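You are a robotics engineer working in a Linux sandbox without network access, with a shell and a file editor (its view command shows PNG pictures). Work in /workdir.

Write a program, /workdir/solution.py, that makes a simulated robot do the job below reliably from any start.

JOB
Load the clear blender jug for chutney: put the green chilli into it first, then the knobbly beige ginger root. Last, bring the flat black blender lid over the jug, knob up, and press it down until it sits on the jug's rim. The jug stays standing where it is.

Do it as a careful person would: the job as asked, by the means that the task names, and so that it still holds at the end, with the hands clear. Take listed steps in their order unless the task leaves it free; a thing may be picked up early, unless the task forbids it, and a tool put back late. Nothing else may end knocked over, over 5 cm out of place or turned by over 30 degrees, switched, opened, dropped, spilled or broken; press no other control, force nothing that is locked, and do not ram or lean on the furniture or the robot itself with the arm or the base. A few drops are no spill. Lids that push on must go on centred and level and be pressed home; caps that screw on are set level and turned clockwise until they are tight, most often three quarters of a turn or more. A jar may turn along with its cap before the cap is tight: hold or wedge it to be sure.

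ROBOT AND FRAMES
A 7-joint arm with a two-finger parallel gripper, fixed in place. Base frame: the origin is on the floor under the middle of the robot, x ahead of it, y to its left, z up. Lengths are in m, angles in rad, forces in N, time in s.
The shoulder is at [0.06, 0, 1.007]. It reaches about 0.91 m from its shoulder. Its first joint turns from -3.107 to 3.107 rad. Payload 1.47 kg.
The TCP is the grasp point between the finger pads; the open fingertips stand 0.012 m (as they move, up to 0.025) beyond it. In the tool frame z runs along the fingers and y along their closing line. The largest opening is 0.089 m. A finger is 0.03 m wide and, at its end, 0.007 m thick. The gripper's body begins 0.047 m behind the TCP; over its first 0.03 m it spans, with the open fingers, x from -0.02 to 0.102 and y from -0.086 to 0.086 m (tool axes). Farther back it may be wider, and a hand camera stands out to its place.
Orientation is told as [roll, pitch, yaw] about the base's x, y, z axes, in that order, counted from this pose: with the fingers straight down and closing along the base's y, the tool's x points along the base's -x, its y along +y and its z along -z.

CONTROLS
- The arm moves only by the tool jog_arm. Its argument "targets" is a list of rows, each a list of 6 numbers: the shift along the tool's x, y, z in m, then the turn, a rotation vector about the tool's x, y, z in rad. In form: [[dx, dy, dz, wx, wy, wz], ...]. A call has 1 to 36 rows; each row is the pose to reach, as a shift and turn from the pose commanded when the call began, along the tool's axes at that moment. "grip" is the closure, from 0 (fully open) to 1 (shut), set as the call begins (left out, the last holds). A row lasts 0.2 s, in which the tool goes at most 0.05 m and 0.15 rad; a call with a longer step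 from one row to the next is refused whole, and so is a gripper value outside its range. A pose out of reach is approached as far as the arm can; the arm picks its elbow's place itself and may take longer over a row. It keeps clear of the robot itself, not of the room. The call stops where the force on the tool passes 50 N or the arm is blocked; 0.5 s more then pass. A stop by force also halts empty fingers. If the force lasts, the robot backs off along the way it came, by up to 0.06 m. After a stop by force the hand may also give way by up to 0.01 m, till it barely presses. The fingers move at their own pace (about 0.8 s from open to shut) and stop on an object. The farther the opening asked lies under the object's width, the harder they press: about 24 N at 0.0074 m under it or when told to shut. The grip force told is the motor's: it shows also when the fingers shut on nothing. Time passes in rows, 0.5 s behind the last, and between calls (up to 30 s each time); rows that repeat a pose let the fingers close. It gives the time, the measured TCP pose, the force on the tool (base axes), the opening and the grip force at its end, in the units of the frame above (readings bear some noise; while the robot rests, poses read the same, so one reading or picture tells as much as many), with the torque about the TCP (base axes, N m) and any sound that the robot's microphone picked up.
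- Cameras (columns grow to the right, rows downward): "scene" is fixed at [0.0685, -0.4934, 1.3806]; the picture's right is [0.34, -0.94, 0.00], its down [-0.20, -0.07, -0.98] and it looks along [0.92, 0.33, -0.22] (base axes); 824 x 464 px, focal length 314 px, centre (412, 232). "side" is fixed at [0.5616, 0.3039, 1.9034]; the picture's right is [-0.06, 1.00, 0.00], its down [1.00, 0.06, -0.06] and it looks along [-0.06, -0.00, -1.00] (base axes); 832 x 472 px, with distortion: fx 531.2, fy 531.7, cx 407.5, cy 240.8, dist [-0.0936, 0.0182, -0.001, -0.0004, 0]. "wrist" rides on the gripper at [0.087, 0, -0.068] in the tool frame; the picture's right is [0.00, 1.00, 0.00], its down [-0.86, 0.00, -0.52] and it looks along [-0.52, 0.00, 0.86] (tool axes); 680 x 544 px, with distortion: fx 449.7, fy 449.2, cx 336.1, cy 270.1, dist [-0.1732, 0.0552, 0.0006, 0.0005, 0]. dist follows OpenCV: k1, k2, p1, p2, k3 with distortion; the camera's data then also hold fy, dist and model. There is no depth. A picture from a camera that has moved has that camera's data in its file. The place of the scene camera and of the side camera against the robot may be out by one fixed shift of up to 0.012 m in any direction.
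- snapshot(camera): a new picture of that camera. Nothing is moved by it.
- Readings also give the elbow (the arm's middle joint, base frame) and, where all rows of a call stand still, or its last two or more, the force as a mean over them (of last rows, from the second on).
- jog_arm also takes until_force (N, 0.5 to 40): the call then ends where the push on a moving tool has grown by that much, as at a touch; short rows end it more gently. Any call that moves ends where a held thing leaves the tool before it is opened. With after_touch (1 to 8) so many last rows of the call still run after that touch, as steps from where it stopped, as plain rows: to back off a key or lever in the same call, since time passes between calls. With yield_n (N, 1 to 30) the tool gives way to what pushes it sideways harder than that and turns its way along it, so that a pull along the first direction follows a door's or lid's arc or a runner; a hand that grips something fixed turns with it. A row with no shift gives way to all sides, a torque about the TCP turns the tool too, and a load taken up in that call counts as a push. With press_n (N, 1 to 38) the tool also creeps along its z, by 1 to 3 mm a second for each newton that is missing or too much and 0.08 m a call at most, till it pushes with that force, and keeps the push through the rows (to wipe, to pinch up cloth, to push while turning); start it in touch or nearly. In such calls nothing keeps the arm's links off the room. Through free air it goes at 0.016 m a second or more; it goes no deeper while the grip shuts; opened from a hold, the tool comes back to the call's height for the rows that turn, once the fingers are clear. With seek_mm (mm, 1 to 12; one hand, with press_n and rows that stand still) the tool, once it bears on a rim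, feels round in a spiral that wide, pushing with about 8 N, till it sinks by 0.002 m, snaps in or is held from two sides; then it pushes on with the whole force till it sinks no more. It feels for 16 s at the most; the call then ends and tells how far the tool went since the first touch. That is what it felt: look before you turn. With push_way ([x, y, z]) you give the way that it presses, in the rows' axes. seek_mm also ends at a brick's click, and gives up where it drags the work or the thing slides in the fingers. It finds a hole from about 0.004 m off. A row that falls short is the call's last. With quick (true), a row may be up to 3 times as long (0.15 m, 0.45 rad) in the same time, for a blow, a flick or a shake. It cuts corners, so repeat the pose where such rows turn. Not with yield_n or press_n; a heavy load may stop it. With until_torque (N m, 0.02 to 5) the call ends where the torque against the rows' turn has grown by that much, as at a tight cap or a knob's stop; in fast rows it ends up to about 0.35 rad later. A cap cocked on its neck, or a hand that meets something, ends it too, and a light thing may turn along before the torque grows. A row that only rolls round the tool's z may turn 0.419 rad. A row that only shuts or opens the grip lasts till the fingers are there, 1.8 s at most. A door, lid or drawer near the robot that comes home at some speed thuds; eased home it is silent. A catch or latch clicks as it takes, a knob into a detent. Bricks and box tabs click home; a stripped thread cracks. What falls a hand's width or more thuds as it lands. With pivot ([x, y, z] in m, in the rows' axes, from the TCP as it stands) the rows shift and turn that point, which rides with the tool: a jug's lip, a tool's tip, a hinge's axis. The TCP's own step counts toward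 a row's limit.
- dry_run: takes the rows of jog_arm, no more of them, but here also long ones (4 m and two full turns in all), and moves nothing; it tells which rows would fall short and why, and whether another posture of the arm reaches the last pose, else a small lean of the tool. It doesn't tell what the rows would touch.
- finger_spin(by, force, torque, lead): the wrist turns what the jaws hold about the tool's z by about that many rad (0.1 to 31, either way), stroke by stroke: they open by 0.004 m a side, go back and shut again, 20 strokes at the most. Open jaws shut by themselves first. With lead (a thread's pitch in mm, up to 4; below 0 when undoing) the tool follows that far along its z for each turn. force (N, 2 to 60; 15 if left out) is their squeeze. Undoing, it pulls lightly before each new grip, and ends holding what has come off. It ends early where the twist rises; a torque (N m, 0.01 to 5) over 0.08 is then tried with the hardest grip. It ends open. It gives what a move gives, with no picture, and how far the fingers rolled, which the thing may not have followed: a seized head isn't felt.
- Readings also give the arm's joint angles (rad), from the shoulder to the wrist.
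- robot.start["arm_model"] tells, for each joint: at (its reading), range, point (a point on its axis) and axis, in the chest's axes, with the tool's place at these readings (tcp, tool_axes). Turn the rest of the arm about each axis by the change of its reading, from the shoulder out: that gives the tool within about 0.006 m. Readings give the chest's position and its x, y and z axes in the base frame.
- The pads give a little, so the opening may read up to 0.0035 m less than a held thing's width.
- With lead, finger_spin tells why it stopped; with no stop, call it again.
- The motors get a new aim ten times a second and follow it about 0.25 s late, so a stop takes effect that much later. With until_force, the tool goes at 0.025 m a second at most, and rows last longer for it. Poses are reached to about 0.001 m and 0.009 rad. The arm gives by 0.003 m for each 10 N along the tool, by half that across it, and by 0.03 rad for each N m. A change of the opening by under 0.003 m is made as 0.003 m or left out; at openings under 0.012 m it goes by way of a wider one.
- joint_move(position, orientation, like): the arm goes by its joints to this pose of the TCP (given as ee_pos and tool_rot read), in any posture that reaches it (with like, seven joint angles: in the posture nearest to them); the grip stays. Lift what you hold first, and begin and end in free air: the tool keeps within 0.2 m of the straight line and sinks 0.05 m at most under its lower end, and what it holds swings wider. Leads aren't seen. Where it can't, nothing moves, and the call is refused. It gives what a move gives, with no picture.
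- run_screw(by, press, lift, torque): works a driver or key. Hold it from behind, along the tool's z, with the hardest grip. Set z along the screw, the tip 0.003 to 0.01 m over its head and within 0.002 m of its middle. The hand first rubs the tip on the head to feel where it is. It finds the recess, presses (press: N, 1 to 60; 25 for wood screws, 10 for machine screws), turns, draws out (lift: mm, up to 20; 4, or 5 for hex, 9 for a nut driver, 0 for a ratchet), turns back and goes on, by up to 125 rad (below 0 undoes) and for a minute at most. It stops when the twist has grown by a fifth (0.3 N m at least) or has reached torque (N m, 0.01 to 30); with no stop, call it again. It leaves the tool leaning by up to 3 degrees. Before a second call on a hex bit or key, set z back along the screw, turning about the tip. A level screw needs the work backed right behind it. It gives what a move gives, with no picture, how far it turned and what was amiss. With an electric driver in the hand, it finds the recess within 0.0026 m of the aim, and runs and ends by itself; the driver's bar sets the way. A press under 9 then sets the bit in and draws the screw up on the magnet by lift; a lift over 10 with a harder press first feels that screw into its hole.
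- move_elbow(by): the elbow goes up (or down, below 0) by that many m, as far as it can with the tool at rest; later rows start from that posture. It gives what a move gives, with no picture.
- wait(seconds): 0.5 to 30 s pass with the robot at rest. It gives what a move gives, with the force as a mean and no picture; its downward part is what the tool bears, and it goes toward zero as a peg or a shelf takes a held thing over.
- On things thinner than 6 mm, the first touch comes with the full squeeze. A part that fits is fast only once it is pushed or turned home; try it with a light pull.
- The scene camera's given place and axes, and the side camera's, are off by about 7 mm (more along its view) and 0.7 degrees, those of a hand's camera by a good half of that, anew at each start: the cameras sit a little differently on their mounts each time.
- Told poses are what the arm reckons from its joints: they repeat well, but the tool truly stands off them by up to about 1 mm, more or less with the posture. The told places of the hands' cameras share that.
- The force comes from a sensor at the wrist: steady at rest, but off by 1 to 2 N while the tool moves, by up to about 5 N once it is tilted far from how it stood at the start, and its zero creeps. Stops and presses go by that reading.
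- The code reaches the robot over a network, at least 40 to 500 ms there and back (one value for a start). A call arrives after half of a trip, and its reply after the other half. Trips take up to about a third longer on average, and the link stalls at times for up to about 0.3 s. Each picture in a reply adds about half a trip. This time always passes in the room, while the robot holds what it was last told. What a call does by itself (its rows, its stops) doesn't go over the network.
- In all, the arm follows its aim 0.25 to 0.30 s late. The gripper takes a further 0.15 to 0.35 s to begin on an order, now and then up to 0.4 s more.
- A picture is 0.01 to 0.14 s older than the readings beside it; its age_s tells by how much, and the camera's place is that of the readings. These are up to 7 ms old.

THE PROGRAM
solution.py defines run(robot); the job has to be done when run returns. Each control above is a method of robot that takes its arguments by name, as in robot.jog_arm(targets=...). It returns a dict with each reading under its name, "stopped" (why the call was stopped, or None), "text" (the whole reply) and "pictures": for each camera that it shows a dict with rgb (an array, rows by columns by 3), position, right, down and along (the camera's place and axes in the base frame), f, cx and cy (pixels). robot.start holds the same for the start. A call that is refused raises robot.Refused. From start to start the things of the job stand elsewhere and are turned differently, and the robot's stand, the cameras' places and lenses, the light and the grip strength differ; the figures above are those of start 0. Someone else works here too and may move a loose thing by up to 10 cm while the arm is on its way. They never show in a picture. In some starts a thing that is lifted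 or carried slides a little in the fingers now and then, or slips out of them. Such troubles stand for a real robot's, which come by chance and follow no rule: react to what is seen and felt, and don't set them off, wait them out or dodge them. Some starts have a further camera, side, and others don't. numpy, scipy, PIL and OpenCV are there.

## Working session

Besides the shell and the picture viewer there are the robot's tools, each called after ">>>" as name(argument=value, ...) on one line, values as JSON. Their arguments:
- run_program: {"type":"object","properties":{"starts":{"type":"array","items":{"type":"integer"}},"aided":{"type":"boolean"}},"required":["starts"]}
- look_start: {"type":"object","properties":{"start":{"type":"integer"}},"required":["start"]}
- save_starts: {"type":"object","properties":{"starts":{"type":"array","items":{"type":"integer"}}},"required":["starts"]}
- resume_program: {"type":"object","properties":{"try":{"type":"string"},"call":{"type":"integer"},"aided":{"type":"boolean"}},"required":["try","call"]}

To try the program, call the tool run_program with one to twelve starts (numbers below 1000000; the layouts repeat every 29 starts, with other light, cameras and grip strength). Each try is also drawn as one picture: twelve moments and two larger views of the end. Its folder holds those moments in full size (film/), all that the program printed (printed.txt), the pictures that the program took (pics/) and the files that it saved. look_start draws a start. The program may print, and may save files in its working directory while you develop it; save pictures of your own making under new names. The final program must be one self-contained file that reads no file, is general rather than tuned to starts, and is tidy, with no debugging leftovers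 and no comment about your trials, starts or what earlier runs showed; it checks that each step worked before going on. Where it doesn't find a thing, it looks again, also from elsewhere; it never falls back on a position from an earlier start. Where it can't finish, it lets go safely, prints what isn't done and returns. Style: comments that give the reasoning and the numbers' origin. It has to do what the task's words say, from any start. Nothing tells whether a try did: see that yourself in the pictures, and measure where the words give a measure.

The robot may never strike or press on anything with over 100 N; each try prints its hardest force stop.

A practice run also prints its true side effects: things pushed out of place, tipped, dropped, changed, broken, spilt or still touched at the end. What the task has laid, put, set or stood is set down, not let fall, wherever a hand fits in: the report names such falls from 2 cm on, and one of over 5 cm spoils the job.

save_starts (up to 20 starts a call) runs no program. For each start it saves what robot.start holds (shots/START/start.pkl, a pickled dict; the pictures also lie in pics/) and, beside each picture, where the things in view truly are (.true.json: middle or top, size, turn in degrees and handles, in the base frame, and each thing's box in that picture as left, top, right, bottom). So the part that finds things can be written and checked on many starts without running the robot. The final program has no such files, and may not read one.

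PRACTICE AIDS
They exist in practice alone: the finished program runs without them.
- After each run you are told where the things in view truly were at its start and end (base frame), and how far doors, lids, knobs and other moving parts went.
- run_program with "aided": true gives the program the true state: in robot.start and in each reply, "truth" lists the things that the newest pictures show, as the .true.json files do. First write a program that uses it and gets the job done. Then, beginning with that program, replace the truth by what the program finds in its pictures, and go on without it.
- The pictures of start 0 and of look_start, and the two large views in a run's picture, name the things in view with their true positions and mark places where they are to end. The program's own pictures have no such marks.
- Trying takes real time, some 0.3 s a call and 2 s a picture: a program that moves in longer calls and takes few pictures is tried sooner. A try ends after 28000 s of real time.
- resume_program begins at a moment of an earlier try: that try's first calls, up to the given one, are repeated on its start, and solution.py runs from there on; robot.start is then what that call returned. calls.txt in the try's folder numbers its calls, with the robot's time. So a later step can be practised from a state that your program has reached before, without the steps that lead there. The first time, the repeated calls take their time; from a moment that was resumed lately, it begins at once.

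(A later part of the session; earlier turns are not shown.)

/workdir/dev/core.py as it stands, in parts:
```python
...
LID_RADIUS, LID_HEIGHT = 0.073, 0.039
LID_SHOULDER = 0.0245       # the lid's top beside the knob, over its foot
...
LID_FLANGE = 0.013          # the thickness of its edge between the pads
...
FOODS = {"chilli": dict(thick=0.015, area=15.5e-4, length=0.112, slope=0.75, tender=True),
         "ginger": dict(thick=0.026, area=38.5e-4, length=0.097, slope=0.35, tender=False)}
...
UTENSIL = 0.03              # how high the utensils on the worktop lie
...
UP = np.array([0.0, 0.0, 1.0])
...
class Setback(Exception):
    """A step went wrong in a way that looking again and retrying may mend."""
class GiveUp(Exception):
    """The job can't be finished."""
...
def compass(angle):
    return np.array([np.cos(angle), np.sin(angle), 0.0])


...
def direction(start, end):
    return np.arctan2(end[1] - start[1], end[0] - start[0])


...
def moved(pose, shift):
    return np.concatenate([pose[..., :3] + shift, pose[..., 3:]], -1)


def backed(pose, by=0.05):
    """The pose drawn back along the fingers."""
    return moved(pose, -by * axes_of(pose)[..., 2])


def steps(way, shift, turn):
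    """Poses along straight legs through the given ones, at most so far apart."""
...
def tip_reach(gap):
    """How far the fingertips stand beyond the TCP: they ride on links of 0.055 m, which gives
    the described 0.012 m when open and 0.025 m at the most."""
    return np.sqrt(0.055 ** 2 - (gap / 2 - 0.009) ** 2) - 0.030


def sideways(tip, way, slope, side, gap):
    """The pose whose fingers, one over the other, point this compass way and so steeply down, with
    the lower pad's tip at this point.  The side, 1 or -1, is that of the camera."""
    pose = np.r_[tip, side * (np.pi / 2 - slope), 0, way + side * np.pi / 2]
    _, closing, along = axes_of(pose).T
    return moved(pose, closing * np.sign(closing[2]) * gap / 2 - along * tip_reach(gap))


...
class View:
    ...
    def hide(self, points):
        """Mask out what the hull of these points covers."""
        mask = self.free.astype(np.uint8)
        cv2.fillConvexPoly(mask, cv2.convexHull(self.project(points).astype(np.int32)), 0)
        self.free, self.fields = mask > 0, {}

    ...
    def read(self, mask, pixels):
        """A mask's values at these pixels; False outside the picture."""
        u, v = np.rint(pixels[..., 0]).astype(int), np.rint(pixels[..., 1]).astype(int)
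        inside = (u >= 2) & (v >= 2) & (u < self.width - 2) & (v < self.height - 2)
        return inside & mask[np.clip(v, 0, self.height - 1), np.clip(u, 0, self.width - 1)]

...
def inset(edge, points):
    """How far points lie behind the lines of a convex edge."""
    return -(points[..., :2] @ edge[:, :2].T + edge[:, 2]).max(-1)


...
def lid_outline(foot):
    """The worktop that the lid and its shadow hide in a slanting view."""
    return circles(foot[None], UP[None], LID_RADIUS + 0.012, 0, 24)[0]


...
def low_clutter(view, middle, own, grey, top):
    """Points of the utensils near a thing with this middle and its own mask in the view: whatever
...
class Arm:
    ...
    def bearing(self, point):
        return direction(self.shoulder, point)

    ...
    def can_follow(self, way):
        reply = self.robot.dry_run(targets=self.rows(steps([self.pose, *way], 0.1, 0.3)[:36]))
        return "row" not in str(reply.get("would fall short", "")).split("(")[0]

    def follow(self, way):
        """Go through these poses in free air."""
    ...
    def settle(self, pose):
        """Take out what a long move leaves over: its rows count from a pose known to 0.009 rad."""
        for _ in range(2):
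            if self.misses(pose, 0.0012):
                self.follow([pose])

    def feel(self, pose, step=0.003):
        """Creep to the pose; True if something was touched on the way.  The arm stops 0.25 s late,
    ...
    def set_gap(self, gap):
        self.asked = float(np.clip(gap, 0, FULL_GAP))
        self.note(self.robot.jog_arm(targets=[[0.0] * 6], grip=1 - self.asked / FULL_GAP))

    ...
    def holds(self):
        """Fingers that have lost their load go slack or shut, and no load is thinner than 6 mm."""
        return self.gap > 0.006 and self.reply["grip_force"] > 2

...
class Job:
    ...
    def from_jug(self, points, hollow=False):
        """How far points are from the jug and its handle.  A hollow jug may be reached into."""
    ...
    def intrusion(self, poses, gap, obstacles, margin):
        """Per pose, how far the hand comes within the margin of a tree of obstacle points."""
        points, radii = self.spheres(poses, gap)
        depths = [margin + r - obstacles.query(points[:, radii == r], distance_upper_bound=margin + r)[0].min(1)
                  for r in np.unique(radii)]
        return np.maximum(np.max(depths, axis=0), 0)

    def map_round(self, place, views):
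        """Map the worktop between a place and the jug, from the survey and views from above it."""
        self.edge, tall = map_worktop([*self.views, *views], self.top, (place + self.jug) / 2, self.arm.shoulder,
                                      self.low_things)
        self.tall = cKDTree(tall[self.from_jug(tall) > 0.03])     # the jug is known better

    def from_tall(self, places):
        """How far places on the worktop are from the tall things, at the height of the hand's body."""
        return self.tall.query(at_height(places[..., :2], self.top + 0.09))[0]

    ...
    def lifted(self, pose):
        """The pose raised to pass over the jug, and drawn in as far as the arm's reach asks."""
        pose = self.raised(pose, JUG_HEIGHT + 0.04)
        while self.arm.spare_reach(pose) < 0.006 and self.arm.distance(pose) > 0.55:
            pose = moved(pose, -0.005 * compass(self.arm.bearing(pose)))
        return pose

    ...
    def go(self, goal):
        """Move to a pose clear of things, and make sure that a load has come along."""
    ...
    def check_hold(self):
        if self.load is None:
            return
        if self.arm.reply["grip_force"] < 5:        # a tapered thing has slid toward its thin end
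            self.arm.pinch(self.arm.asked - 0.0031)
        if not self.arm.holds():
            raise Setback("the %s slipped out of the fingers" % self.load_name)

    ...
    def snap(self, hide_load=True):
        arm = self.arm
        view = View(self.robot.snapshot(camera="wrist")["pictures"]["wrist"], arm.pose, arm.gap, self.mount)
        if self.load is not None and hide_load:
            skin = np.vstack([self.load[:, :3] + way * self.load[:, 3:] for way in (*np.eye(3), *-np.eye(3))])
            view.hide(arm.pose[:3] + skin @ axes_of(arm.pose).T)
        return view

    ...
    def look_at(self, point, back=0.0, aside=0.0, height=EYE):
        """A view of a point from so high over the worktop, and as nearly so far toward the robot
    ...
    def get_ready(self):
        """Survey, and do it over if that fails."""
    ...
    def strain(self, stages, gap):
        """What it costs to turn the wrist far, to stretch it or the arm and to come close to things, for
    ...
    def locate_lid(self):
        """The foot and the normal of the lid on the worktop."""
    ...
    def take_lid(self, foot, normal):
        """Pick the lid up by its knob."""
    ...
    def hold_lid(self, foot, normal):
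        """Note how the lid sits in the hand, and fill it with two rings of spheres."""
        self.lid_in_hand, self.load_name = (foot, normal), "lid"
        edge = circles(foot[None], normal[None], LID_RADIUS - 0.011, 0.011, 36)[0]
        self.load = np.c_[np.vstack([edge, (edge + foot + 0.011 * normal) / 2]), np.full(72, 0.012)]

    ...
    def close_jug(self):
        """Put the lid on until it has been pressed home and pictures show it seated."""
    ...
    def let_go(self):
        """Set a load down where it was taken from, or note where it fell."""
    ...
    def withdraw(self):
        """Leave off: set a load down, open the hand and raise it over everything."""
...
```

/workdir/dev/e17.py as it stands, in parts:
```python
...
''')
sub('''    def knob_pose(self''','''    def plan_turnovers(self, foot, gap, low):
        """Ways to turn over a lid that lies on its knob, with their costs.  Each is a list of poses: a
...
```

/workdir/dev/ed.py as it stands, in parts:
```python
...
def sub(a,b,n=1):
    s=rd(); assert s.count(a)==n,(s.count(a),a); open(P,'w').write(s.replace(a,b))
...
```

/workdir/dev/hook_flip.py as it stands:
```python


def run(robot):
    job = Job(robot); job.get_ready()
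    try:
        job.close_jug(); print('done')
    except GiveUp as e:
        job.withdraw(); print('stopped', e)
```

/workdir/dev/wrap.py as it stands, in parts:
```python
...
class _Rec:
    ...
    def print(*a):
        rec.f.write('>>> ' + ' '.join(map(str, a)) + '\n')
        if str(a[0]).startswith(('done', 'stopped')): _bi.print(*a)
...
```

View /workdir/v/mm.png

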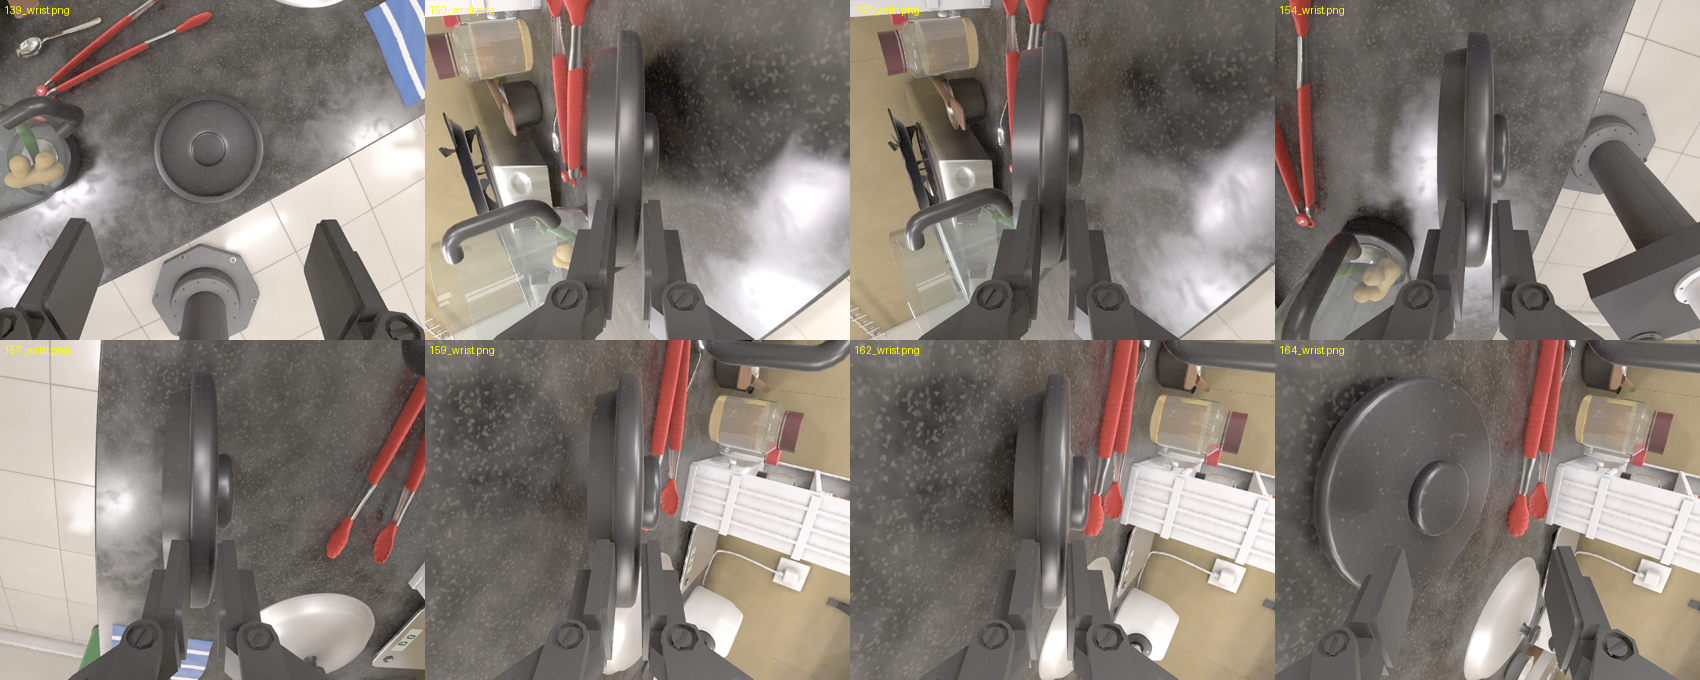

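```bash
cd /workdir && python3 - <<'E'
s=open('dev/e17.py').read()
a=s.index("sub('''    def knob_pose(self'''")
s=s[:a]+'''sub(\'\'\'    def knob_pose(self\'\'\',\'\'\'    def edge_holds(self, foot, gap, low):
        """Ways to get at the edge of a lid with one finger over the other: (cost, the camera's side,
        poses).  The poses bring a finger under the edge, raise it, lift the lid off and let it hang."""
        # From 0.2 m on, a hanging lid clears the jug's handle.
        aside = max(0.2 - np.linalg.norm((foot - self.jug)[:2]), 0) * compass(direction(self.jug, foot))
        for turn, side in itertools.product(np.linspace(-1.3, 1.3, 14), (1, -1)):
            way = self.arm.bearing(foot) + turn
            # At a slope of 0.7 the lower knuckle clears the worktop, and the tip gets 0.01 m under the edge.
            under = sideways(foot - (LID_RADIUS - 0.011) * compass(way) + 0.007 * UP, way, 0.7, side, gap)
            # Standing on its far side, the lid lies square to the pads when both slope alike.
            edge = foot + LID_RADIUS * compass(way)
            tip = edge + (2 * LID_RADIUS - 0.01) * (np.sin(0.5) * UP - np.cos(0.5) * compass(way))
            raised = sideways(tip, way, 0.5, side, LID_FLANGE)
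            hanging = np.r_[foot + aside + (2 * LID_RADIUS + UTENSIL + 0.015) * UP, 0, 0, under[5]]
            poses = [under, raised, moved(raised, aside + (UTENSIL + 0.01) * UP), hanging]
            # With the camera toward the robot, the last joint comes near its limit.
            cost = (0.5 * abs(turn) + 3 * max(side * turn, 0) + self.intrusion(under, gap, low, 0.005)[0] / 0.003
                    + self.strain(steps([backed(under, 0.06), *poses], 0.03, 0.25)[:, None], gap)[0]
                    + 2 * sum((abs(pose[3:] - under[3:]) < 0.3).all() for pose in self.turnovers))
            if np.isfinite(cost):
                yield cost, side, poses

    def plan_turnover(self, view, foot, gaps):
        """The poses that take an upturned lid, and those that lay it down with the fingers swapped."""
        around = copy.copy(view)
        around.hide(lid_outline(foot + LID_SHOULDER * UP))
        low = low_clutter(view, foot, ~around.free, self.grey, self.top)
        takes, lays = (self.edge_holds(foot, gap, cKDTree(low[inset(self.edge, low) > 0])) for gap in gaps)
        pairs = [(a[0] + b[0], a[2], b[2][::-1]) for a, b in itertools.product(takes, lays) if a[1] != b[1]]
        for _, take, lay in sorted(pairs, key=lambda pair: pair[0])[:25]:
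            if self.arm.can_follow([self.lifted(backed(take[0])), *take, *lay]):
                return take, lay
        raise GiveUp("the lid lies upside down where the hand can't turn it over")

    def turn_lid_over(self, view, foot):
        """Take a lid that lies on its knob by the edge, turn it in the air and lay it down again."""
        # Each try in vain shoves the lid a little, so there are only a few.
        if len(self.turnovers) >= 5:
            raise GiveUp("the lid still lies upside down")
        # The upper finger first has to pass over the plug; later it only has to let the edge swing.
        arm, wide, loose = self.arm, 0.06, 0.03
        self.low_things.append(lid_outline(foot))
        self.map_round(foot, [view])
        take, lay = self.plan_turnover(view, foot, (wide, loose))
        self.places["lid"] = foot
        self.turnovers.append(take[0])
        arm.set_gap(wide)
        self.go(self.lifted(backed(take[0])))
        self.go(backed(take[0]))
        arm.settle(backed(take[0]))
        if not (arm.feel(take[0]) or arm.feel(take[1])):
            arm.set_gap(0)
        self.snap() #DEV
        if not arm.holds():
            arm.set_gap(wide)
            arm.follow([backed(arm.pose)])
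            raise Setback("the fingers didn't close on the upturned lid's edge")
        del self.places["lid"]
        self.hold_lid(np.array([0, -0.011, tip_reach(0) + LID_RADIUS - 0.01]), np.array([0.0, 1.0, 0.0]))
        self.taken_at = take[1], take[2], wide
        arm.follow([*take[2:], *lay[:2]])
        self.check_hold()
        self.snap() #DEV
        self.taken_at = lay[2], lay[1], wide
        arm.feel(lay[2])
        self.snap() #DEV
        # With its far side on the worktop, the lid rides down on the lower finger.
        arm.set_gap(loose)
        self.snap() #DEV
        self.load, self.places["lid"] = None, foot
        arm.feel(lay[3], step=0.005)
        self.snap() #DEV
        arm.follow([backed(arm.pose), self.lifted(backed(arm.pose))])

    def knob_pose(self\'\'\')
'''
open('dev/e17.py','w').write(s)
E
cd dev && python3 e17.py && cd .. && cat dev/core.py dev/hook_flip.py dev/wrap.py > solution.py
```

```text
(no output)
```

>>> resume_program(try="060_start157", call=89, aided=true)

```text
start 157: the program ran to its end; ended at 453 s after 93 calls; force stops 0; side effects: none; picture: runs/066_start157/film.png
truly, at the start (base frame, m): chilli middle [0.319, 0.393, 0.81], turned 127.0 degrees; blender jug middle [0.555, 0.379, 0.903], turned -45.0 degrees; ginger root middle [0.259, 0.675, 0.814], turned -93.0 degrees; blender lid middle [0.644, 0.106, 0.819], turned 171.0 degrees
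truly, at the end (base frame, m): chilli middle [0.549, 0.392, 0.854], turned 12.0 degrees; blender jug middle [0.555, 0.379, 0.903], turned -45.0 degrees; ginger root middle [0.522, 0.385, 0.857], turned -57.0 degrees; blender lid middle [0.634, 0.178, 0.819], turned 158.0 degrees; tongs middle [0.735, 0.347, 0.815], turned -42.0 degrees; oil spoon middle [0.718, 0.435, 0.807], turned 127.0 degrees
truly, parts that move: right burner knob turns from 0 (shut) to 170 (open) degrees: 0 at the start, 0 to 0 on the way, 0 at the end; right pot cupboard door turns from 0 (shut) to 108 (open) degrees: 0 at the start, 0 to 0 on the way, 0 at the end; top right drawers drawer slides from 0 (shut) to 475 (open) mm: 0 at the start, 0 to 0 on the way, 0 at the end; second right drawers drawer slides from 0 (shut) to 475 (open) mm: 0 at the start, 0 to 0 on the way, 0 at the end
stopped the lid still lies upside down
```

```bash
cd /workdir && cp dev/core_v12.py solution.py; sed -n '20,46p' runs/066_start157/log.txt | sed 's/chi\[.*lid\[/lid[/' | cut -c1-200
```

```text
20 snap   lid[0.619,0.169,0.819]/163.0/180
21 dry_ {'targets': 31} every row is in reach 
22 jog_ {'targets': 1,'grip': 0.3258426966292135} 248.2 [0.5757,0.1538,1.0991] [0.004,0.483,-2.847] F[0.0,-0.5,0.1] gap 0.0595 q[0.3,-0.2,-0.0,2.0,-0.0,0.8,0.0]   
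23 jog_ {'targets': 21} 253.4 [0.5239,0.19,1.0851] [0.871,0.003,-1.778] F[-0.4,-0.6,-0.2] gap 0.0595 q[0.3,-0.3,0.2,2.3,-0.9,0.6,-0.2]   
24 jog_ {'targets': 7} 255.8 [0.5245,0.1899,0.8752] [0.871,0.003,-1.778] F[-0.3,-0.6,0.0] gap 0.0595 q[0.2,0.1,0.3,2.4,-1.7,0.5,0.7]   
25 jog_ {'targets': 17,'until_force': 3.5} 260.2 [0.5613,0.1809,0.843] [0.869,0.004,-1.78] F[-0.4,-0.5,-0.1] gap 0.0595 q[0.2,0.2,0.3,2.3,-1.9,0.6,0.8]   
26 jog_ {'targets': 14,'until_force': 3.5} 264.0 [0.555,0.1844,0.8831] [1.068,-0.004,-1.768] F[-0.3,-0.5,-0.2] gap 0.0595 q[0.2,0.1,0.3,2.4,-2.0,0.7,0.9]   
27 jog_ {'targets': 1,'grip': 1.0} 266.6 [0.5553,0.1838,0.8826] [1.072,-0.005,-1.771] F[-0.2,-0.6,-0.1] gap 0.0 q[0.2,0.1,0.3,2.4,-2.0,0.7,0.9]   
28 snap   lid[0.623,0.168,0.819]/162.0/180
29 jog_ {'targets': 1,'grip': 0.3258426966292135} 269.2 [0.5553,0.1838,0.8826] [1.072,-0.005,-1.771] F[-0.1,-0.4,-0.2] gap 0.0602 q[0.2,0.1,0.3,2.4,-2.0,0.7,0.9]   
30 jog_ {'targets': 3} 270.9 [0.5123,0.1925,0.9071] [1.072,-0.005,-1.77] F[-0.3,-0.4,0.0] gap 0.0602 q[0.3,-0.0,0.3,2.5,-1.9,0.7,0.8]   
>>> the fingers didn't close on the upturned lid's edge
31 wait {'seconds': 1.0} 272.8 [0.5126,0.1924,0.907] [1.072,-0.005,-1.771] F[-0.3,-0.6,-0.1] gap 0.0602 q[0.3,-0.0,0.3,2.5,-1.9,0.7,0.8]   
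32 jog_ {'targets': 28} 279.4 [0.5754,0.1568,1.0991] [0.003,0.48,-2.848] F[-0.2,-0.4,-0.1] gap 0.0602 q[0.3,-0.2,-0.0,2.0,-0.0,0.8,0.0]   
33 jog_ {'targets': 1,'grip': 0.0} 281.2 [0.5753,0.1569,1.0992] [0.003,0.48,-2.847] F[0.0,-0.4,-0.1] gap 0.089 q[0.3,-0.2,-0.0,2.0,-0.0,0.8,0.0]   
34 snap   lid[0.623,0.168,0.819]/162.0/180
35 dry_ {'targets': 36} every row is in reach 
36 jog_ {'targets': 1,'grip': 0.3258426966292135} 286.8 [0.5753,0.1569,1.0992] [0.003,0.48,-2.847] F[0.0,-0.5,-0.1] gap 0.0602 q[0.3,-0.2,-0.0,2.0,-0.0,0.8,0.0]   
37 jog_ {'targets': 29} 293.6 [0.5548,0.1008,1.0844] [0.876,0.0,-0.775] F[-0.2,-0.9,0.3] gap 0.0602 q[1.0,-0.5,-0.8,2.4,0.4,0.4,-2.6]   
38 jog_ {'targets': 7} 296.0 [0.5542,0.0994,0.8757] [0.873,0.003,-0.778] F[-0.2,-0.7,0.1] gap 0.0602 q[1.8,-0.7,-1.7,2.6,0.3,-0.1,-2.9]   
39 jog_ {'targets': 17,'until_force': 3.5} 300.4 [0.5818,0.1266,0.8431] [0.866,0.002,-0.78] F[0.0,-0.9,0.3] gap 0.0602 q[2.0,-0.8,-1.9,2.5,0.3,-0.2,-2.9]   
40 jog_ {'targets': 14,'until_force': 3.5} 304.2 [0.576,0.1231,0.882] [1.07,0.0,-0.783] F[0.0,-1.0,-0.2] gap 0.0602 q[1.9,-1.0,-1.8,2.6,-0.0,-0.3,-2.7]   
41 jog_ {'targets': 1,'grip': 1.0} 306.4 [0.5768,0.1227,0.8826] [1.072,-0.003,-0.784] F[-0.2,-0.9,0.2] gap 0.0 q[1.9,-1.0,-1.8,2.6,-0.1,-0.3,-2.7]   
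42 snap   lid[0.626,0.172,0.819]/160.0/180
43 jog_ {'targets': 1,'grip': 0.3258426966292135} 309.1 [0.5767,0.1227,0.8825] [1.072,-0.003,-0.784] F[0.1,-0.7,0.2] gap 0.0602 q[1.9,-1.0,-1.8,2.6,-0.1,-0.3,-2.7]   
44 jog_ {'targets': 3} 310.8 [0.5448,0.0919,0.9065] [1.07,-0.005,-0.78] F[-0.2,-0.7,0.1] gap 0.0602 q[1.6,-1.0,-1.7,2.7,-0.1,-0.2,-2.7]   
>>> the fingers didn't close on the upturned lid's edge
```

```bash
cd /workdir && python3 - <<'E'
s=open('dev/e17.py').read()
s=s.replace('''(LID_RADIUS - 0.011) * compass(way) + 0.007 * UP''','''(LID_RADIUS - 0.014) * compass(way) + 0.007 * UP''')
s=s.replace('''            # Standing on its far side, the lid lies square to the pads when both slope alike.
            edge = foot + LID_RADIUS * compass(way)
''','''            # Standing on its far side, the lid lies square to the pads when both slope alike.  The
            # finger shoves it 0.018 m along while it rises, so that the edge can't slide off the tip.
            edge = foot + (LID_RADIUS + 0.018) * compass(way)
''')
open('dev/e17.py','w').write(s)
E
cd dev && python3 e17.py && cd .. && cat dev/core.py dev/hook_flip.py dev/wrap.py > solution.py
```

```text
(no output)
```

>>> resume_program(try="060_start157", call=89, aided=true)

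```text
start 157: the program ran to its end; ended at 414 s after 99 calls; force stops 0; side effects: none; picture: runs/067_start157/film.png
truly, at the start (base frame, m): chilli middle [0.319, 0.393, 0.81], turned 127.0 degrees; blender jug middle [0.555, 0.379, 0.903], turned -45.0 degrees; ginger root middle [0.259, 0.675, 0.814], turned -93.0 degrees; blender lid middle [0.644, 0.106, 0.819], turned 171.0 degrees
truly, at the end (base frame, m): chilli middle [0.549, 0.392, 0.854], turned 12.0 degrees; blender jug middle [0.555, 0.379, 0.903], turned -45.0 degrees; ginger root middle [0.521, 0.385, 0.856], turned -56.0 degrees; blender lid middle [0.536, 0.395, 1.012], turned -96.0 degrees; tongs middle [0.735, 0.347, 0.815], turned -42.0 degrees; oil spoon middle [0.718, 0.435, 0.807], turned 127.0 degrees; right burner knob middle [0.574, 0.611, 0.881], turned to 0.0 degrees (shut 0.0, open 170.0)
truly, parts that move: right burner knob turns from 0 (shut) to 170 (open) degrees: 0 at the start, 0 to 0 on the way, 0 at the end; right pot cupboard door turns from 0 (shut) to 108 (open) degrees: 0 at the start, 0 to 0 on the way, 0 at the end; top right drawers drawer slides from 0 (shut) to 475 (open) mm: 0 at the start, 0 to 0 on the way, 0 at the end; spice rack drawer slides from 0 (shut) to 70 (open) mm: 0 at the start, 0 to 0 on the way, 0 at the end
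done
```

```bash
cd /workdir && cp dev/core_v12.py solution.py; sed -n '20,46p' runs/067_start157/log.txt | sed 's/chi\[.*lid\[/lid[/' | cut -c1-200
```

```text
20 snap   lid[0.619,0.169,0.819]/163.0/180
21 dry_ {'targets': 31} every row is in reach 
22 jog_ {'targets': 1,'grip': 0.3258426966292135} 247.3 [0.5733,0.1545,1.0991] [0.003,0.483,-2.848] F[-0.2,-0.5,0.1] gap 0.0595 q[0.3,-0.2,0.0,2.0,-0.0,0.8,0.0]   
23 jog_ {'targets': 21} 252.5 [0.5263,0.1891,1.0851] [0.869,0.0,-1.777] F[-0.2,-0.5,-0.2] gap 0.0595 q[0.3,-0.3,0.2,2.3,-0.9,0.6,-0.2]   
24 jog_ {'targets': 11} 255.7 [0.5281,0.1891,0.8753] [0.869,0.0,-1.777] F[-0.3,-0.5,-0.1] gap 0.0595 q[0.1,0.1,0.4,2.4,-1.7,0.5,0.7]   
25 jog_ {'targets': 2} 257.1 [0.5267,0.1888,0.8755] [0.869,0.0,-1.777] F[-0.1,-0.4,0.0] gap 0.0595 q[0.1,0.1,0.4,2.4,-1.7,0.5,0.7]   
26 jog_ {'targets': 17,'until_force': 3.5} 261.5 [0.5648,0.1814,0.8433] [0.869,0.0,-1.779] F[-0.4,-0.4,-0.1] gap 0.0595 q[0.1,0.2,0.3,2.3,-1.9,0.6,0.7]   
27 jog_ {'targets': 14,'until_force': 3.5} 265.3 [0.572,0.1793,0.883] [1.077,0.005,-1.766] F[-0.2,-0.5,-0.5] gap 0.0595 q[0.2,0.2,0.4,2.4,-2.0,0.7,0.9]   
28 jog_ {'targets': 1,'grip': 1.0} 267.3 [0.5719,0.1791,0.8825] [1.077,0.004,-1.768] F[-0.3,-0.4,-0.3] gap 0.0125 q[0.2,0.2,0.4,2.4,-2.0,0.7,0.9]   
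29 snap   lid[0.65,0.162,0.839]/161.0/152
30 jog_ {'targets': 36} 269.8 [0.5849,0.1773,0.9405] [0.791,-0.004,-1.784] F[-0.1,-0.4,-0.2] gap 0.0 q[0.1,0.1,0.3,2.3,-1.3,0.4,0.1] stopped in row 5: the held thing left the tool; the commanded pose 
>>> a move was stopped: stopped in row 5: the held thing left the tool; the commanded pose is now the measured one
31 wait {'seconds': 1.0} 271.8 [0.5848,0.1774,0.9405] [0.792,-0.004,-1.782] F[-0.3,-0.6,-0.1] gap 0.0 q[0.1,0.1,0.3,2.3,-1.3,0.4,0.1]   
32 jog_ {'targets': 1,'grip': 0.3258426966292135} 273.8 [0.5848,0.1774,0.9405] [0.792,-0.004,-1.782] F[-0.2,-0.5,-0.1] gap 0.0602 q[0.1,0.1,0.3,2.3,-1.3,0.4,0.1]   
33 jog_ {'targets': 20} 278.8 [0.5423,0.1625,1.0995] [-0.004,0.48,-2.819] F[0.0,-0.6,0.0] gap 0.0602 q[0.1,-0.3,0.2,2.1,0.1,0.8,-0.1]   
34 jog_ {'targets': 1,'grip': 0.0} 280.6 [0.5424,0.1626,1.0994] [-0.002,0.48,-2.817] F[-0.2,-0.6,-0.2] gap 0.089 q[0.1,-0.3,0.2,2.1,0.1,0.8,-0.1]   
35 snap   lid[0.611,0.152,0.819]/173.0/180
36 dry_ {'targets': 30} every row is in reach 
37 jog_ {'targets': 1,'grip': 0.3258426966292135} 286.1 [0.5424,0.1626,1.0993] [-0.002,0.48,-2.817] F[0.0,-0.6,-0.2] gap 0.0602 q[0.1,-0.3,0.2,2.1,0.1,0.8,-0.1]   
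38 jog_ {'targets': 20} 291.1 [0.5181,0.174,1.085] [0.875,0.002,-1.801] F[-0.4,-0.7,0.1] gap 0.0602 q[0.1,-0.4,0.4,2.4,-0.8,0.6,-0.3]   
39 jog_ {'targets': 7} 293.5 [0.5188,0.1749,0.8756] [0.875,0.002,-1.799] F[-0.3,-0.4,-0.3] gap 0.0602 q[-0.2,0.0,0.6,2.5,-1.7,0.6,0.7]   
40 jog_ {'targets': 17,'until_force': 3.5} 297.9 [0.556,0.1644,0.8429] [0.867,-0.007,-1.801] F[-0.5,-0.5,-0.4] gap 0.0602 q[-0.2,0.2,0.6,2.4,-1.9,0.6,0.7]   
41 jog_ {'targets': 14,'until_force': 3.5} 301.7 [0.5637,0.1637,0.8822] [1.067,0.003,-1.799] F[-0.8,-0.2,-0.5] gap 0.0602 q[-0.1,0.2,0.6,2.4,-2.0,0.8,0.9]   
42 jog_ {'targets': 1,'grip': 1.0} 303.9 [0.5642,0.1632,0.8824] [1.066,0.004,-1.801] F[-0.3,-0.4,-0.4] gap 0.0125 q[-0.1,0.2,0.6,2.4,-2.0,0.8,0.9]   
43 snap   lid[0.641,0.147,0.839]/175.0/152
44 jog_ {'targets': 36} 312.9 [0.5828,0.114,0.9227] [-1.072,0.005,2.543] F[0.1,-0.5,0.0] gap 0.0125 q[-0.4,0.1,0.4,2.3,1.6,0.8,-0.7]   
45 jog_ {'targets': 1} 314.1 [0.5836,0.1133,0.9222] [-1.071,-0.005,2.541] F[0.0,-1.0,-0.7] gap 0.0125 q[-0.4,0.1,0.4,2.3,1.6,0.8,-0.7]   
```

```bash
cd /workdir && sed -n '46,62p' runs/067_start157/log.txt | sed 's/chi\[.*lid\[/lid[/' | cut -c1-200; grep '>>>' runs/067_start157/log.txt; ls runs/067_start157/pics | grep png | tr '\n' ' '
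```

```text
45 jog_ {'targets': 1} 314.1 [0.5836,0.1133,0.9222] [-1.071,-0.005,2.541] F[0.0,-1.0,-0.7] gap 0.0125 q[-0.4,0.1,0.4,2.3,1.6,0.8,-0.7]   
46 snap   lid[0.63,0.181,0.877]/-132.0/30
47 jog_ {'targets': 14,'until_force': 3.5} 318.6 [0.5837,0.1143,0.8902] [-1.075,0.005,2.543] F[0.1,-0.8,-0.7] gap 0.0125 q[-0.4,0.2,0.4,2.3,1.7,0.8,-0.8] stopped in row 14: the force on the tool chang
48 snap   lid[0.631,0.182,0.847]/-132.0/29
49 jog_ {'targets': 1,'grip': 0.6629213483146068} 320.8 [0.5837,0.114,0.891] [-1.072,0.005,2.543] F[-0.1,-0.9,-0.2] gap 0.0301 q[-0.4,0.2,0.4,2.3,1.7,0.8,-0.8]   
50 snap   lid[0.629,0.18,0.843]/-132.0/26
51 jog_ {'targets': 13,'until_force': 3.5} 325.1 [0.571,0.0968,0.8338] [-0.873,-0.005,2.541] F[0.0,-0.7,0.1] gap 0.0301 q[-0.3,0.3,0.3,2.3,1.5,0.6,-0.8]   
52 snap   lid[0.623,0.17,0.819]/-132.0/0
53 jog_ {'targets': 9} 328.5 [0.5496,0.0658,1.0772] [-0.869,-0.004,2.54] F[0.0,-0.9,0.1] gap 0.0301 q[-0.4,-0.3,0.2,2.2,1.0,1.0,-0.1]   
>>> the lid lay upside down and had to be turned over
54 wait {'seconds': 1.0} 330.5 [0.5496,0.0662,1.077] [-0.869,-0.004,2.54] F[-0.1,-0.9,0.0] gap 0.0301 q[-0.4,-0.3,0.2,2.2,1.0,1.0,-0.1]   
55 jog_ {'targets': 19} 335.3 [0.5666,0.1413,1.0991] [0.002,0.485,-2.867] F[-0.1,-0.7,-0.3] gap 0.0301 q[-0.3,-0.2,0.5,2.1,0.2,0.8,-0.1]   
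56 jog_ {'targets': 1,'grip': 0.0} 337.3 [0.5667,0.141,1.0989] [0.002,0.485,-2.869] F[-0.2,-0.6,-0.1] gap 0.0883 q[-0.3,-0.2,0.5,2.1,0.2,0.8,-0.1]   
57 join  339.2 [0.5663,0.1405,1.0991] [0.002,0.484,-2.869] F[-0.1,-0.7,-0.2] gap 0.0883 q[0.3,-0.2,0.0,2.1,0.0,0.8,-0.0]   
58 snap   lid[0.623,0.17,0.819]/-132.0/0
59 dry_ {'targets': 4} every row is in reach 
60 jog_ {'targets': 1,'grip': 0.2359550561797752} 343.8 [0.5662,0.1404,1.0991] [0.002,0.484,-2.869] F[-0.2,-0.8,-0.2] gap 0.0675 q[0.3,-0.2,0.0,2.1,0.0,0.8,-0.0]   
>>> a move was stopped: stopped in row 5: the held thing left the tool; the commanded pose is now the measured one
>>> the lid lay upside down and had to be turned over
>>> a move was stopped: stopped in row 10: the held thing left the tool; the commanded pose is now the measured one
>>> the lid sits on the jug's rim
>>> done
118_wrist.png 120_wrist.png 123_wrist.png 125_wrist.png 127_wrist.png 130_wrist.png 132_wrist.png 135_wrist.png 139_wrist.png 150_wrist.png 156_wrist.png 166_wrist.png 169_wrist.png 172_wrist.png 174_wrist.png 176_wrist.png 183_wrist.png 187_wrist.png 191_wrist.png 200_wrist.png 204_wrist.png 210_wrist.png 213_wrist.png 223_wrist.png 225_wrist.png 227_wrist.png 
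```

```bash
cd /workdir && cat > dev/hook_flip2.py <<'E'


def run(robot):
    job = Job(robot); job.get_ready(); arm = job.arm
    rnd = np.random.default_rng(int(abs(job.jug[0]) * 1e5))
    try:
        for _ in range(4):
            try:
                foot, normal = job.locate_lid()
                for _ in range(50):
                    spot = job.jug + rnd.uniform(0.128, 0.24) * compass(direction(job.jug, foot) + rnd.uniform(-0.5, 0.5))
                    if inset(job.edge, spot) > 0.06 and job.from_jug(spot + 0.08 * UP) > 0.062 and job.from_tall(spot) > 0.09 and all(np.linalg.norm((spot - job.places[n])[:2]) > 0.14 for n in FOODS if n in job.places): break
                else: spot = foot
                print('SETUP spot', spot, np.linalg.norm(spot - job.jug))
                job.take_lid(foot, normal)
                pose, above, gap = job.taken_at
                job.taken_at = moved(pose, spot - foot), moved(above, spot - foot), gap
                job.let_go()
                break
            except Setback as e:
                print('SETUP', e); job.let_go()
        for _ in range(4):
            try:
                foot, normal = job.locate_lid()
                view = job.look_at(foot); job.places.pop('lid')
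                job.turn_lid_over(view, foot); break
            except Setback as e:
                print('SETUP', e); job.let_go()
        print('SETUP over'); job.turnovers = []
        job.close_jug(); print('done')
    except GiveUp as e:
        job.withdraw(); print('stopped', e)
E
grep -v '^ *self.snap() #DEV' dev/core.py > /tmp/c.py; cat dev/core.py dev/hook_flip2.py dev/wrap.py > solution.py
```

```text
(no output)
```

>>> run_program(starts=[130,132,133,134,135,136], aided=true)

```text
start 130: the program ran to its end; ended at 87 s after 48 calls; force stops 0; side effects: none; picture: runs/068_start130/film.png
truly, at the start (base frame, m): chilli middle [0.544, 0.245, 0.81], turned -13.0 degrees; blender jug middle [0.467, 0.476, 0.903], turned 144.0 degrees; ginger root middle [0.169, 0.521, 0.814], turned -45.0 degrees; blender lid middle [0.67, 0.074, 0.819], turned 41.0 degrees
truly, at the end (base frame, m): chilli middle [0.544, 0.245, 0.81], turned -13.0 degrees; blender jug middle [0.467, 0.476, 0.903], turned 144.0 degrees; ginger root middle [0.169, 0.521, 0.814], turned -45.0 degrees; blender lid middle [0.658, 0.329, 0.835], turned 47.0 degrees; tongs middle [0.735, 0.347, 0.815], turned -42.0 degrees; oil spoon middle [0.718, 0.435, 0.807], turned 127.0 degrees; lid middle [0.873, 0.501, 0.94], turned -27.0 degrees; wooden spatula middle [0.799, 0.525, 0.869], turned -133.0 degrees; right burner knob middle [0.574, 0.611, 0.881], turned to 0.0 degrees (shut 0.0, open 170.0); oil jar middle [0.873, 0.501, 0.874], turned -27.0 degrees; steel oil bowl middle [0.78, 0.546, 0.831], turned -45.0 degrees; iron turner middle [0.754, 0.67, 0.968], turned -100.0 degrees; lid middle [0.954, 0.512, 0.913], turned -45.0 degrees; spice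 rack middle [1.005, 0.45, 0.951], turned -45.0 degrees
truly, parts that move: right burner knob turns from 0 (shut) to 170 (open) degrees: 0 at the start, 0 to 0 on the way, 0 at the end; top right drawers drawer slides from 0 (shut) to 475 (open) mm: 0 at the start, 0 to 0 on the way, 0 at the end; right pot cupboard door turns from 0 (shut) to 108 (open) degrees: 0 at the start, 0 to 0 on the way, 0 at the end
stopped the lid lies upside down where the hand can't turn it over

start 132: the program ran to its end; ended at 230 s after 111 calls; force stops 0; side effects: none; picture: runs/068_start132/film.png
truly, at the start (base frame, m): chilli middle [0.424, 0.215, 0.81], turned 0.0 degrees; blender jug middle [0.555, 0.308, 0.903], turned -45.0 degrees; ginger root middle [0.241, 0.448, 0.814], turned -35.0 degrees; blender lid middle [0.673, 0.092, 0.819], turned -60.0 degrees
truly, at the end (base frame, m): chilli middle [0.424, 0.215, 0.81], turned 0.0 degrees; blender jug middle [0.555, 0.308, 0.903], turned -45.0 degrees; ginger root middle [0.241, 0.448, 0.814], turned -35.0 degrees; blender lid middle [0.538, 0.327, 1.012], turned -66.0 degrees; tongs middle [0.735, 0.276, 0.815], turned -42.0 degrees; oil spoon middle [0.718, 0.364, 0.807], turned 127.0 degrees; right burner knob middle [0.574, 0.54, 0.881], turned to 0.0 degrees (shut 0.0, open 170.0)
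truly, parts that move: right burner knob turns from 0 (shut) to 170 (open) degrees: 0 at the start, 0 to 0 on the way, 0 at the end; middle burner knob turns from 0 (shut) to 170 (open) degrees: 0 at the start, 0 to 0 on the way, 0 at the end; right pot cupboard door turns from 0 (shut) to 108 (open) degrees: 0 at the start, 0 to 0 on the way, 0 at the end
done

start 133: the program ran to its end; ended at 215 s after 113 calls; force stops 0; side effects: none; picture: runs/068_start133/film.png
truly, at the start (base frame, m): chilli middle [0.611, 0.32, 0.81], turned 40.0 degrees; blender jug middle [0.482, 0.442, 0.903], turned -134.0 degrees; ginger root middle [0.363, 0.531, 0.814], turned 160.0 degrees; blender lid middle [0.685, 0.093, 0.819], turned -67.0 degrees
truly, at the end (base frame, m): chilli middle [0.611, 0.32, 0.81], turned 40.0 degrees; blender jug middle [0.482, 0.442, 0.903], turned -134.0 degrees; ginger root middle [0.363, 0.531, 0.814], turned 160.0 degrees; blender lid middle [0.5, 0.462, 1.012], turned 17.0 degrees; right burner knob middle [0.575, 0.611, 0.881], turned to 0.0 degrees (shut 0.0, open 170.0); tongs middle [0.735, 0.346, 0.815], turned -42.0 degrees; oil spoon middle [0.718, 0.435, 0.807], turned 127.0 degrees
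truly, parts that move: right burner knob turns from 0 (shut) to 170 (open) degrees: 0 at the start, 0 to 0 on the way, 0 at the end; top right drawers drawer slides from 0 (shut) to 475 (open) mm: 0 at the start, 0 to 0 on the way, 0 at the end; second right drawers drawer slides from 0 (shut) to 475 (open) mm: 0 at the start, 0 to 0 on the way, 0 at the end; kitchen scale tare button slides from 0 (shut) to 2 (open) mm: -0 at the start, -0 to -0 on the way, -0 at the end; right pot cupboard door turns from 0 (shut) to 108 (open) degrees: 0 at the start, 0 to 0 on the way, 0 at the end; middle burner knob turns from 0 (shut) to 170 (open) degrees: 0 at the start, 0 to 0 on the way, 0 at the end
done

start 134: the program ran to its end; ended at 98 s after 57 calls; force stops 0; side effects: none; picture: runs/068_start134/film.png
truly, at the start (base frame, m): chilli middle [0.404, 0.336, 0.81], turned -14.0 degrees; blender jug middle [0.626, 0.308, 0.903], turned -45.0 degrees; ginger root middle [0.465, 0.436, 0.814], turned -119.0 degrees; blender lid middle [0.73, 0.119, 0.819], turned -51.0 degrees
truly, at the end (base frame, m): chilli middle [0.404, 0.336, 0.81], turned -14.0 degrees; blender jug middle [0.626, 0.308, 0.903], turned -45.0 degrees; ginger root middle [0.465, 0.436, 0.814], turned -119.0 degrees; blender lid middle [0.768, 0.177, 0.831], turned -47.0 degrees; tongs middle [0.806, 0.276, 0.815], turned -42.0 degrees; oil spoon middle [0.788, 0.364, 0.807], turned 127.0 degrees; lid middle [0.943, 0.431, 0.94], turned -27.0 degrees; wooden spatula middle [0.87, 0.455, 0.869], turned -133.0 degrees; oil jar middle [0.943, 0.431, 0.874], turned -27.0 degrees; steel oil bowl middle [0.851, 0.476, 0.831], turned -45.0 degrees; spice rack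 middle [1.075, 0.379, 0.951], turned -45.0 degrees; steel pan lid middle [1.046, 0.057, 0.832], turned -45.0 degrees; right burner knob middle [0.645, 0.54, 0.881], turned to 0.0 degrees (shut 0.0, open 170.0); lid middle [1.024, 0.442, 0.913], turned -45.0 degrees
truly, parts that move: right burner knob turns from 0 (shut) to 170 (open) degrees: 0 at the start, 0 to 0 on the way, 0 at the end; middle burner knob turns from 0 (shut) to 170 (open) degrees: 0 at the start, 0 to 0 on the way, 0 at the end; top right drawers drawer slides from 0 (shut) to 475 (open) mm: 0 at the start, 0 to 0 on the way, 0 at the end; spice rack drawer slides from 0 (shut) to 70 (open) mm: 0 at the start, 0 to 0 on the way, 0 at the end; right pot cupboard door turns from 0 (shut) to 108 (open) degrees: 0 at the start, 0 to 0 on the way, 0 at the end; second right drawers drawer slides from 0 (shut) to 475 (open) mm: 0 at the start, 0 to 0 on the way, 0 at the end
stopped the lid lies upside down where the hand can't turn it over

start 135: the program ran to its end; ended at 226 s after 103 calls; force stops 0; side effects: none; picture: runs/068_start135/film.png
truly, at the start (base frame, m): chilli middle [0.497, 0.243, 0.81], turned -125.0 degrees; blender jug middle [0.371, 0.378, 0.903], turned -13.0 degrees; ginger root middle [0.18, 0.449, 0.814], turned -106.0 degrees; blender lid middle [0.704, 0.006, 0.819], turned 64.0 degrees
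truly, at the end (base frame, m): chilli middle [0.497, 0.243, 0.81], turned -125.0 degrees; blender jug middle [0.371, 0.378, 0.903], turned -13.0 degrees; ginger root middle [0.18, 0.449, 0.814], turned -106.0 degrees; blender lid middle [0.347, 0.385, 1.012], turned 162.0 degrees; right burner knob middle [0.574, 0.54, 0.881], turned to 0.0 degrees (shut 0.0, open 170.0)
truly, parts that move: right burner knob turns from 0 (shut) to 170 (open) degrees: 0 at the start, 0 to 0 on the way, 0 at the end; middle burner knob turns from 0 (shut) to 170 (open) degrees: 0 at the start, 0 to 0 on the way, 0 at the end; top right drawers drawer slides from 0 (shut) to 475 (open) mm: 0 at the start, 0 to 0 on the way, 0 at the end; second right drawers drawer slides from 0 (shut) to 475 (open) mm: 0 at the start, 0 to 0 on the way, 0 at the end; kitchen scale tare button slides from 0 (shut) to 2 (open) mm: -0 at the start, -0 to -0 on the way, -0 at the end; right pot cupboard door turns from 0 (shut) to 108 (open) degrees: 0 at the start, 0 to 0 on the way, 0 at the end
done

start 136: the program ran to its end; ended at 241 s after 95 calls; force stops 0; side effects: none; picture: runs/068_start136/film.png
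truly, at the start (base frame, m): chilli middle [0.486, 0.14, 0.81], turned 158.0 degrees; blender jug middle [0.555, 0.308, 0.903], turned -45.0 degrees; ginger root middle [0.407, 0.441, 0.814], turned 72.0 degrees; blender lid middle [0.676, -0.028, 0.819], turned 46.0 degrees
truly, at the end (base frame, m): chilli middle [0.486, 0.14, 0.81], turned 158.0 degrees; blender jug middle [0.555, 0.308, 0.903], turned -45.0 degrees; ginger root middle [0.407, 0.441, 0.814], turned 72.0 degrees; blender lid middle [0.712, 0.218, 0.823], turned 74.0 degrees; tongs middle [0.752, 0.301, 0.815], turned -36.0 degrees; oil spoon middle [0.718, 0.364, 0.807], turned 127.0 degrees; lid middle [0.873, 0.431, 0.94], turned -27.0 degrees; wooden spatula middle [0.799, 0.454, 0.869], turned -133.0 degrees; oil jar middle [0.873, 0.431, 0.874], turned -27.0 degrees; steel oil bowl middle [0.78, 0.476, 0.831], turned -45.0 degrees; right burner knob middle [0.574, 0.54, 0.881], turned to 0.0 degrees (shut 0.0, open 170.0); spice rack middle [1.005, 0.379, 0.951], turned -45.0 degrees; lid middle [0.954, 0.442, 0.913], turned -45.0 degrees; steel pan lid middle [0.976, 0.057, 0.832], turned -45.0 degrees
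truly, parts that move: right burner knob turns from 0 (shut) to 170 (open) degrees: 0 at the start, 0 to 0 on the way, 0 at the end; middle burner knob turns from 0 (shut) to 170 (open) degrees: 0 at the start, 0 to 0 on the way, 0 at the end; top right drawers drawer slides from 0 (shut) to 475 (open) mm: 0 at the start, 0 to 0 on the way, 0 at the end; second right drawers drawer slides from 0 (shut) to 475 (open) mm: 0 at the start, 0 to 0 on the way, 0 at the end; right pot cupboard door turns from 0 (shut) to 108 (open) degrees: 0 at the start, 0 to 0 on the way, 0 at the end; spice rack drawer slides from 0 (shut) to 70 (open) mm: 0 at the start, 0 to 0 on the way, 0 at the end
stopped the lid lies upside down where the hand can't turn it over
```

```bash
cd /workdir && cp dev/core_v12.py solution.py; for d in runs/068*; do echo == $d; grep '>>>' $d/log.txt | cut -c1-130; done
```

```text
== runs/068_start130
>>> SETUP spot [0.65869415 0.33120351 0.80053359] 0.21652647516725787
>>> stopped the lid lies upside down where the hand can't turn it over
== runs/068_start132
>>> SETUP spot [0.56813671 0.1139515  0.79999448] 0.21550803081173256
>>> SETUP over
>>> the lid lay upside down and had to be turned over
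>>> the lid sits on the jug's rim
>>> done
== runs/068_start133
>>> SETUP spot [0.68537966 0.09195917 0.7995585 ] 0.4122710812483255
>>> SETUP over
>>> the lid lay upside down and had to be turned over
>>> the lid sits on the jug's rim
>>> done
== runs/068_start134
>>> SETUP spot [0.6598314  0.10446658 0.80065358] 0.22667269925641054
>>> SETUP the fingers didn't close on the lid's knob
>>> SETUP spot [0.76702034 0.17855245 0.80065358] 0.21647276425792403
>>> stopped the lid lies upside down where the hand can't turn it over
== runs/068_start135
>>> SETUP spot [0.70318893 0.00612418 0.79957771] 0.5199232639467145
>>> SETUP over
>>> a move was stopped: stopped in row 18: the held thing left the tool; the commanded pose is now the measured one
>>> the lid sits on the jug's rim
>>> done
== runs/068_start136
>>> SETUP spot [0.68081238 0.18374337 0.80072224] 0.2029937014913379
>>> SETUP the fingers didn't close on the upturned lid's edge
>>> SETUP the fingers didn't close on the upturned lid's edge
>>> SETUP over
>>> stopped the lid lies upside down where the hand can't turn it over
```

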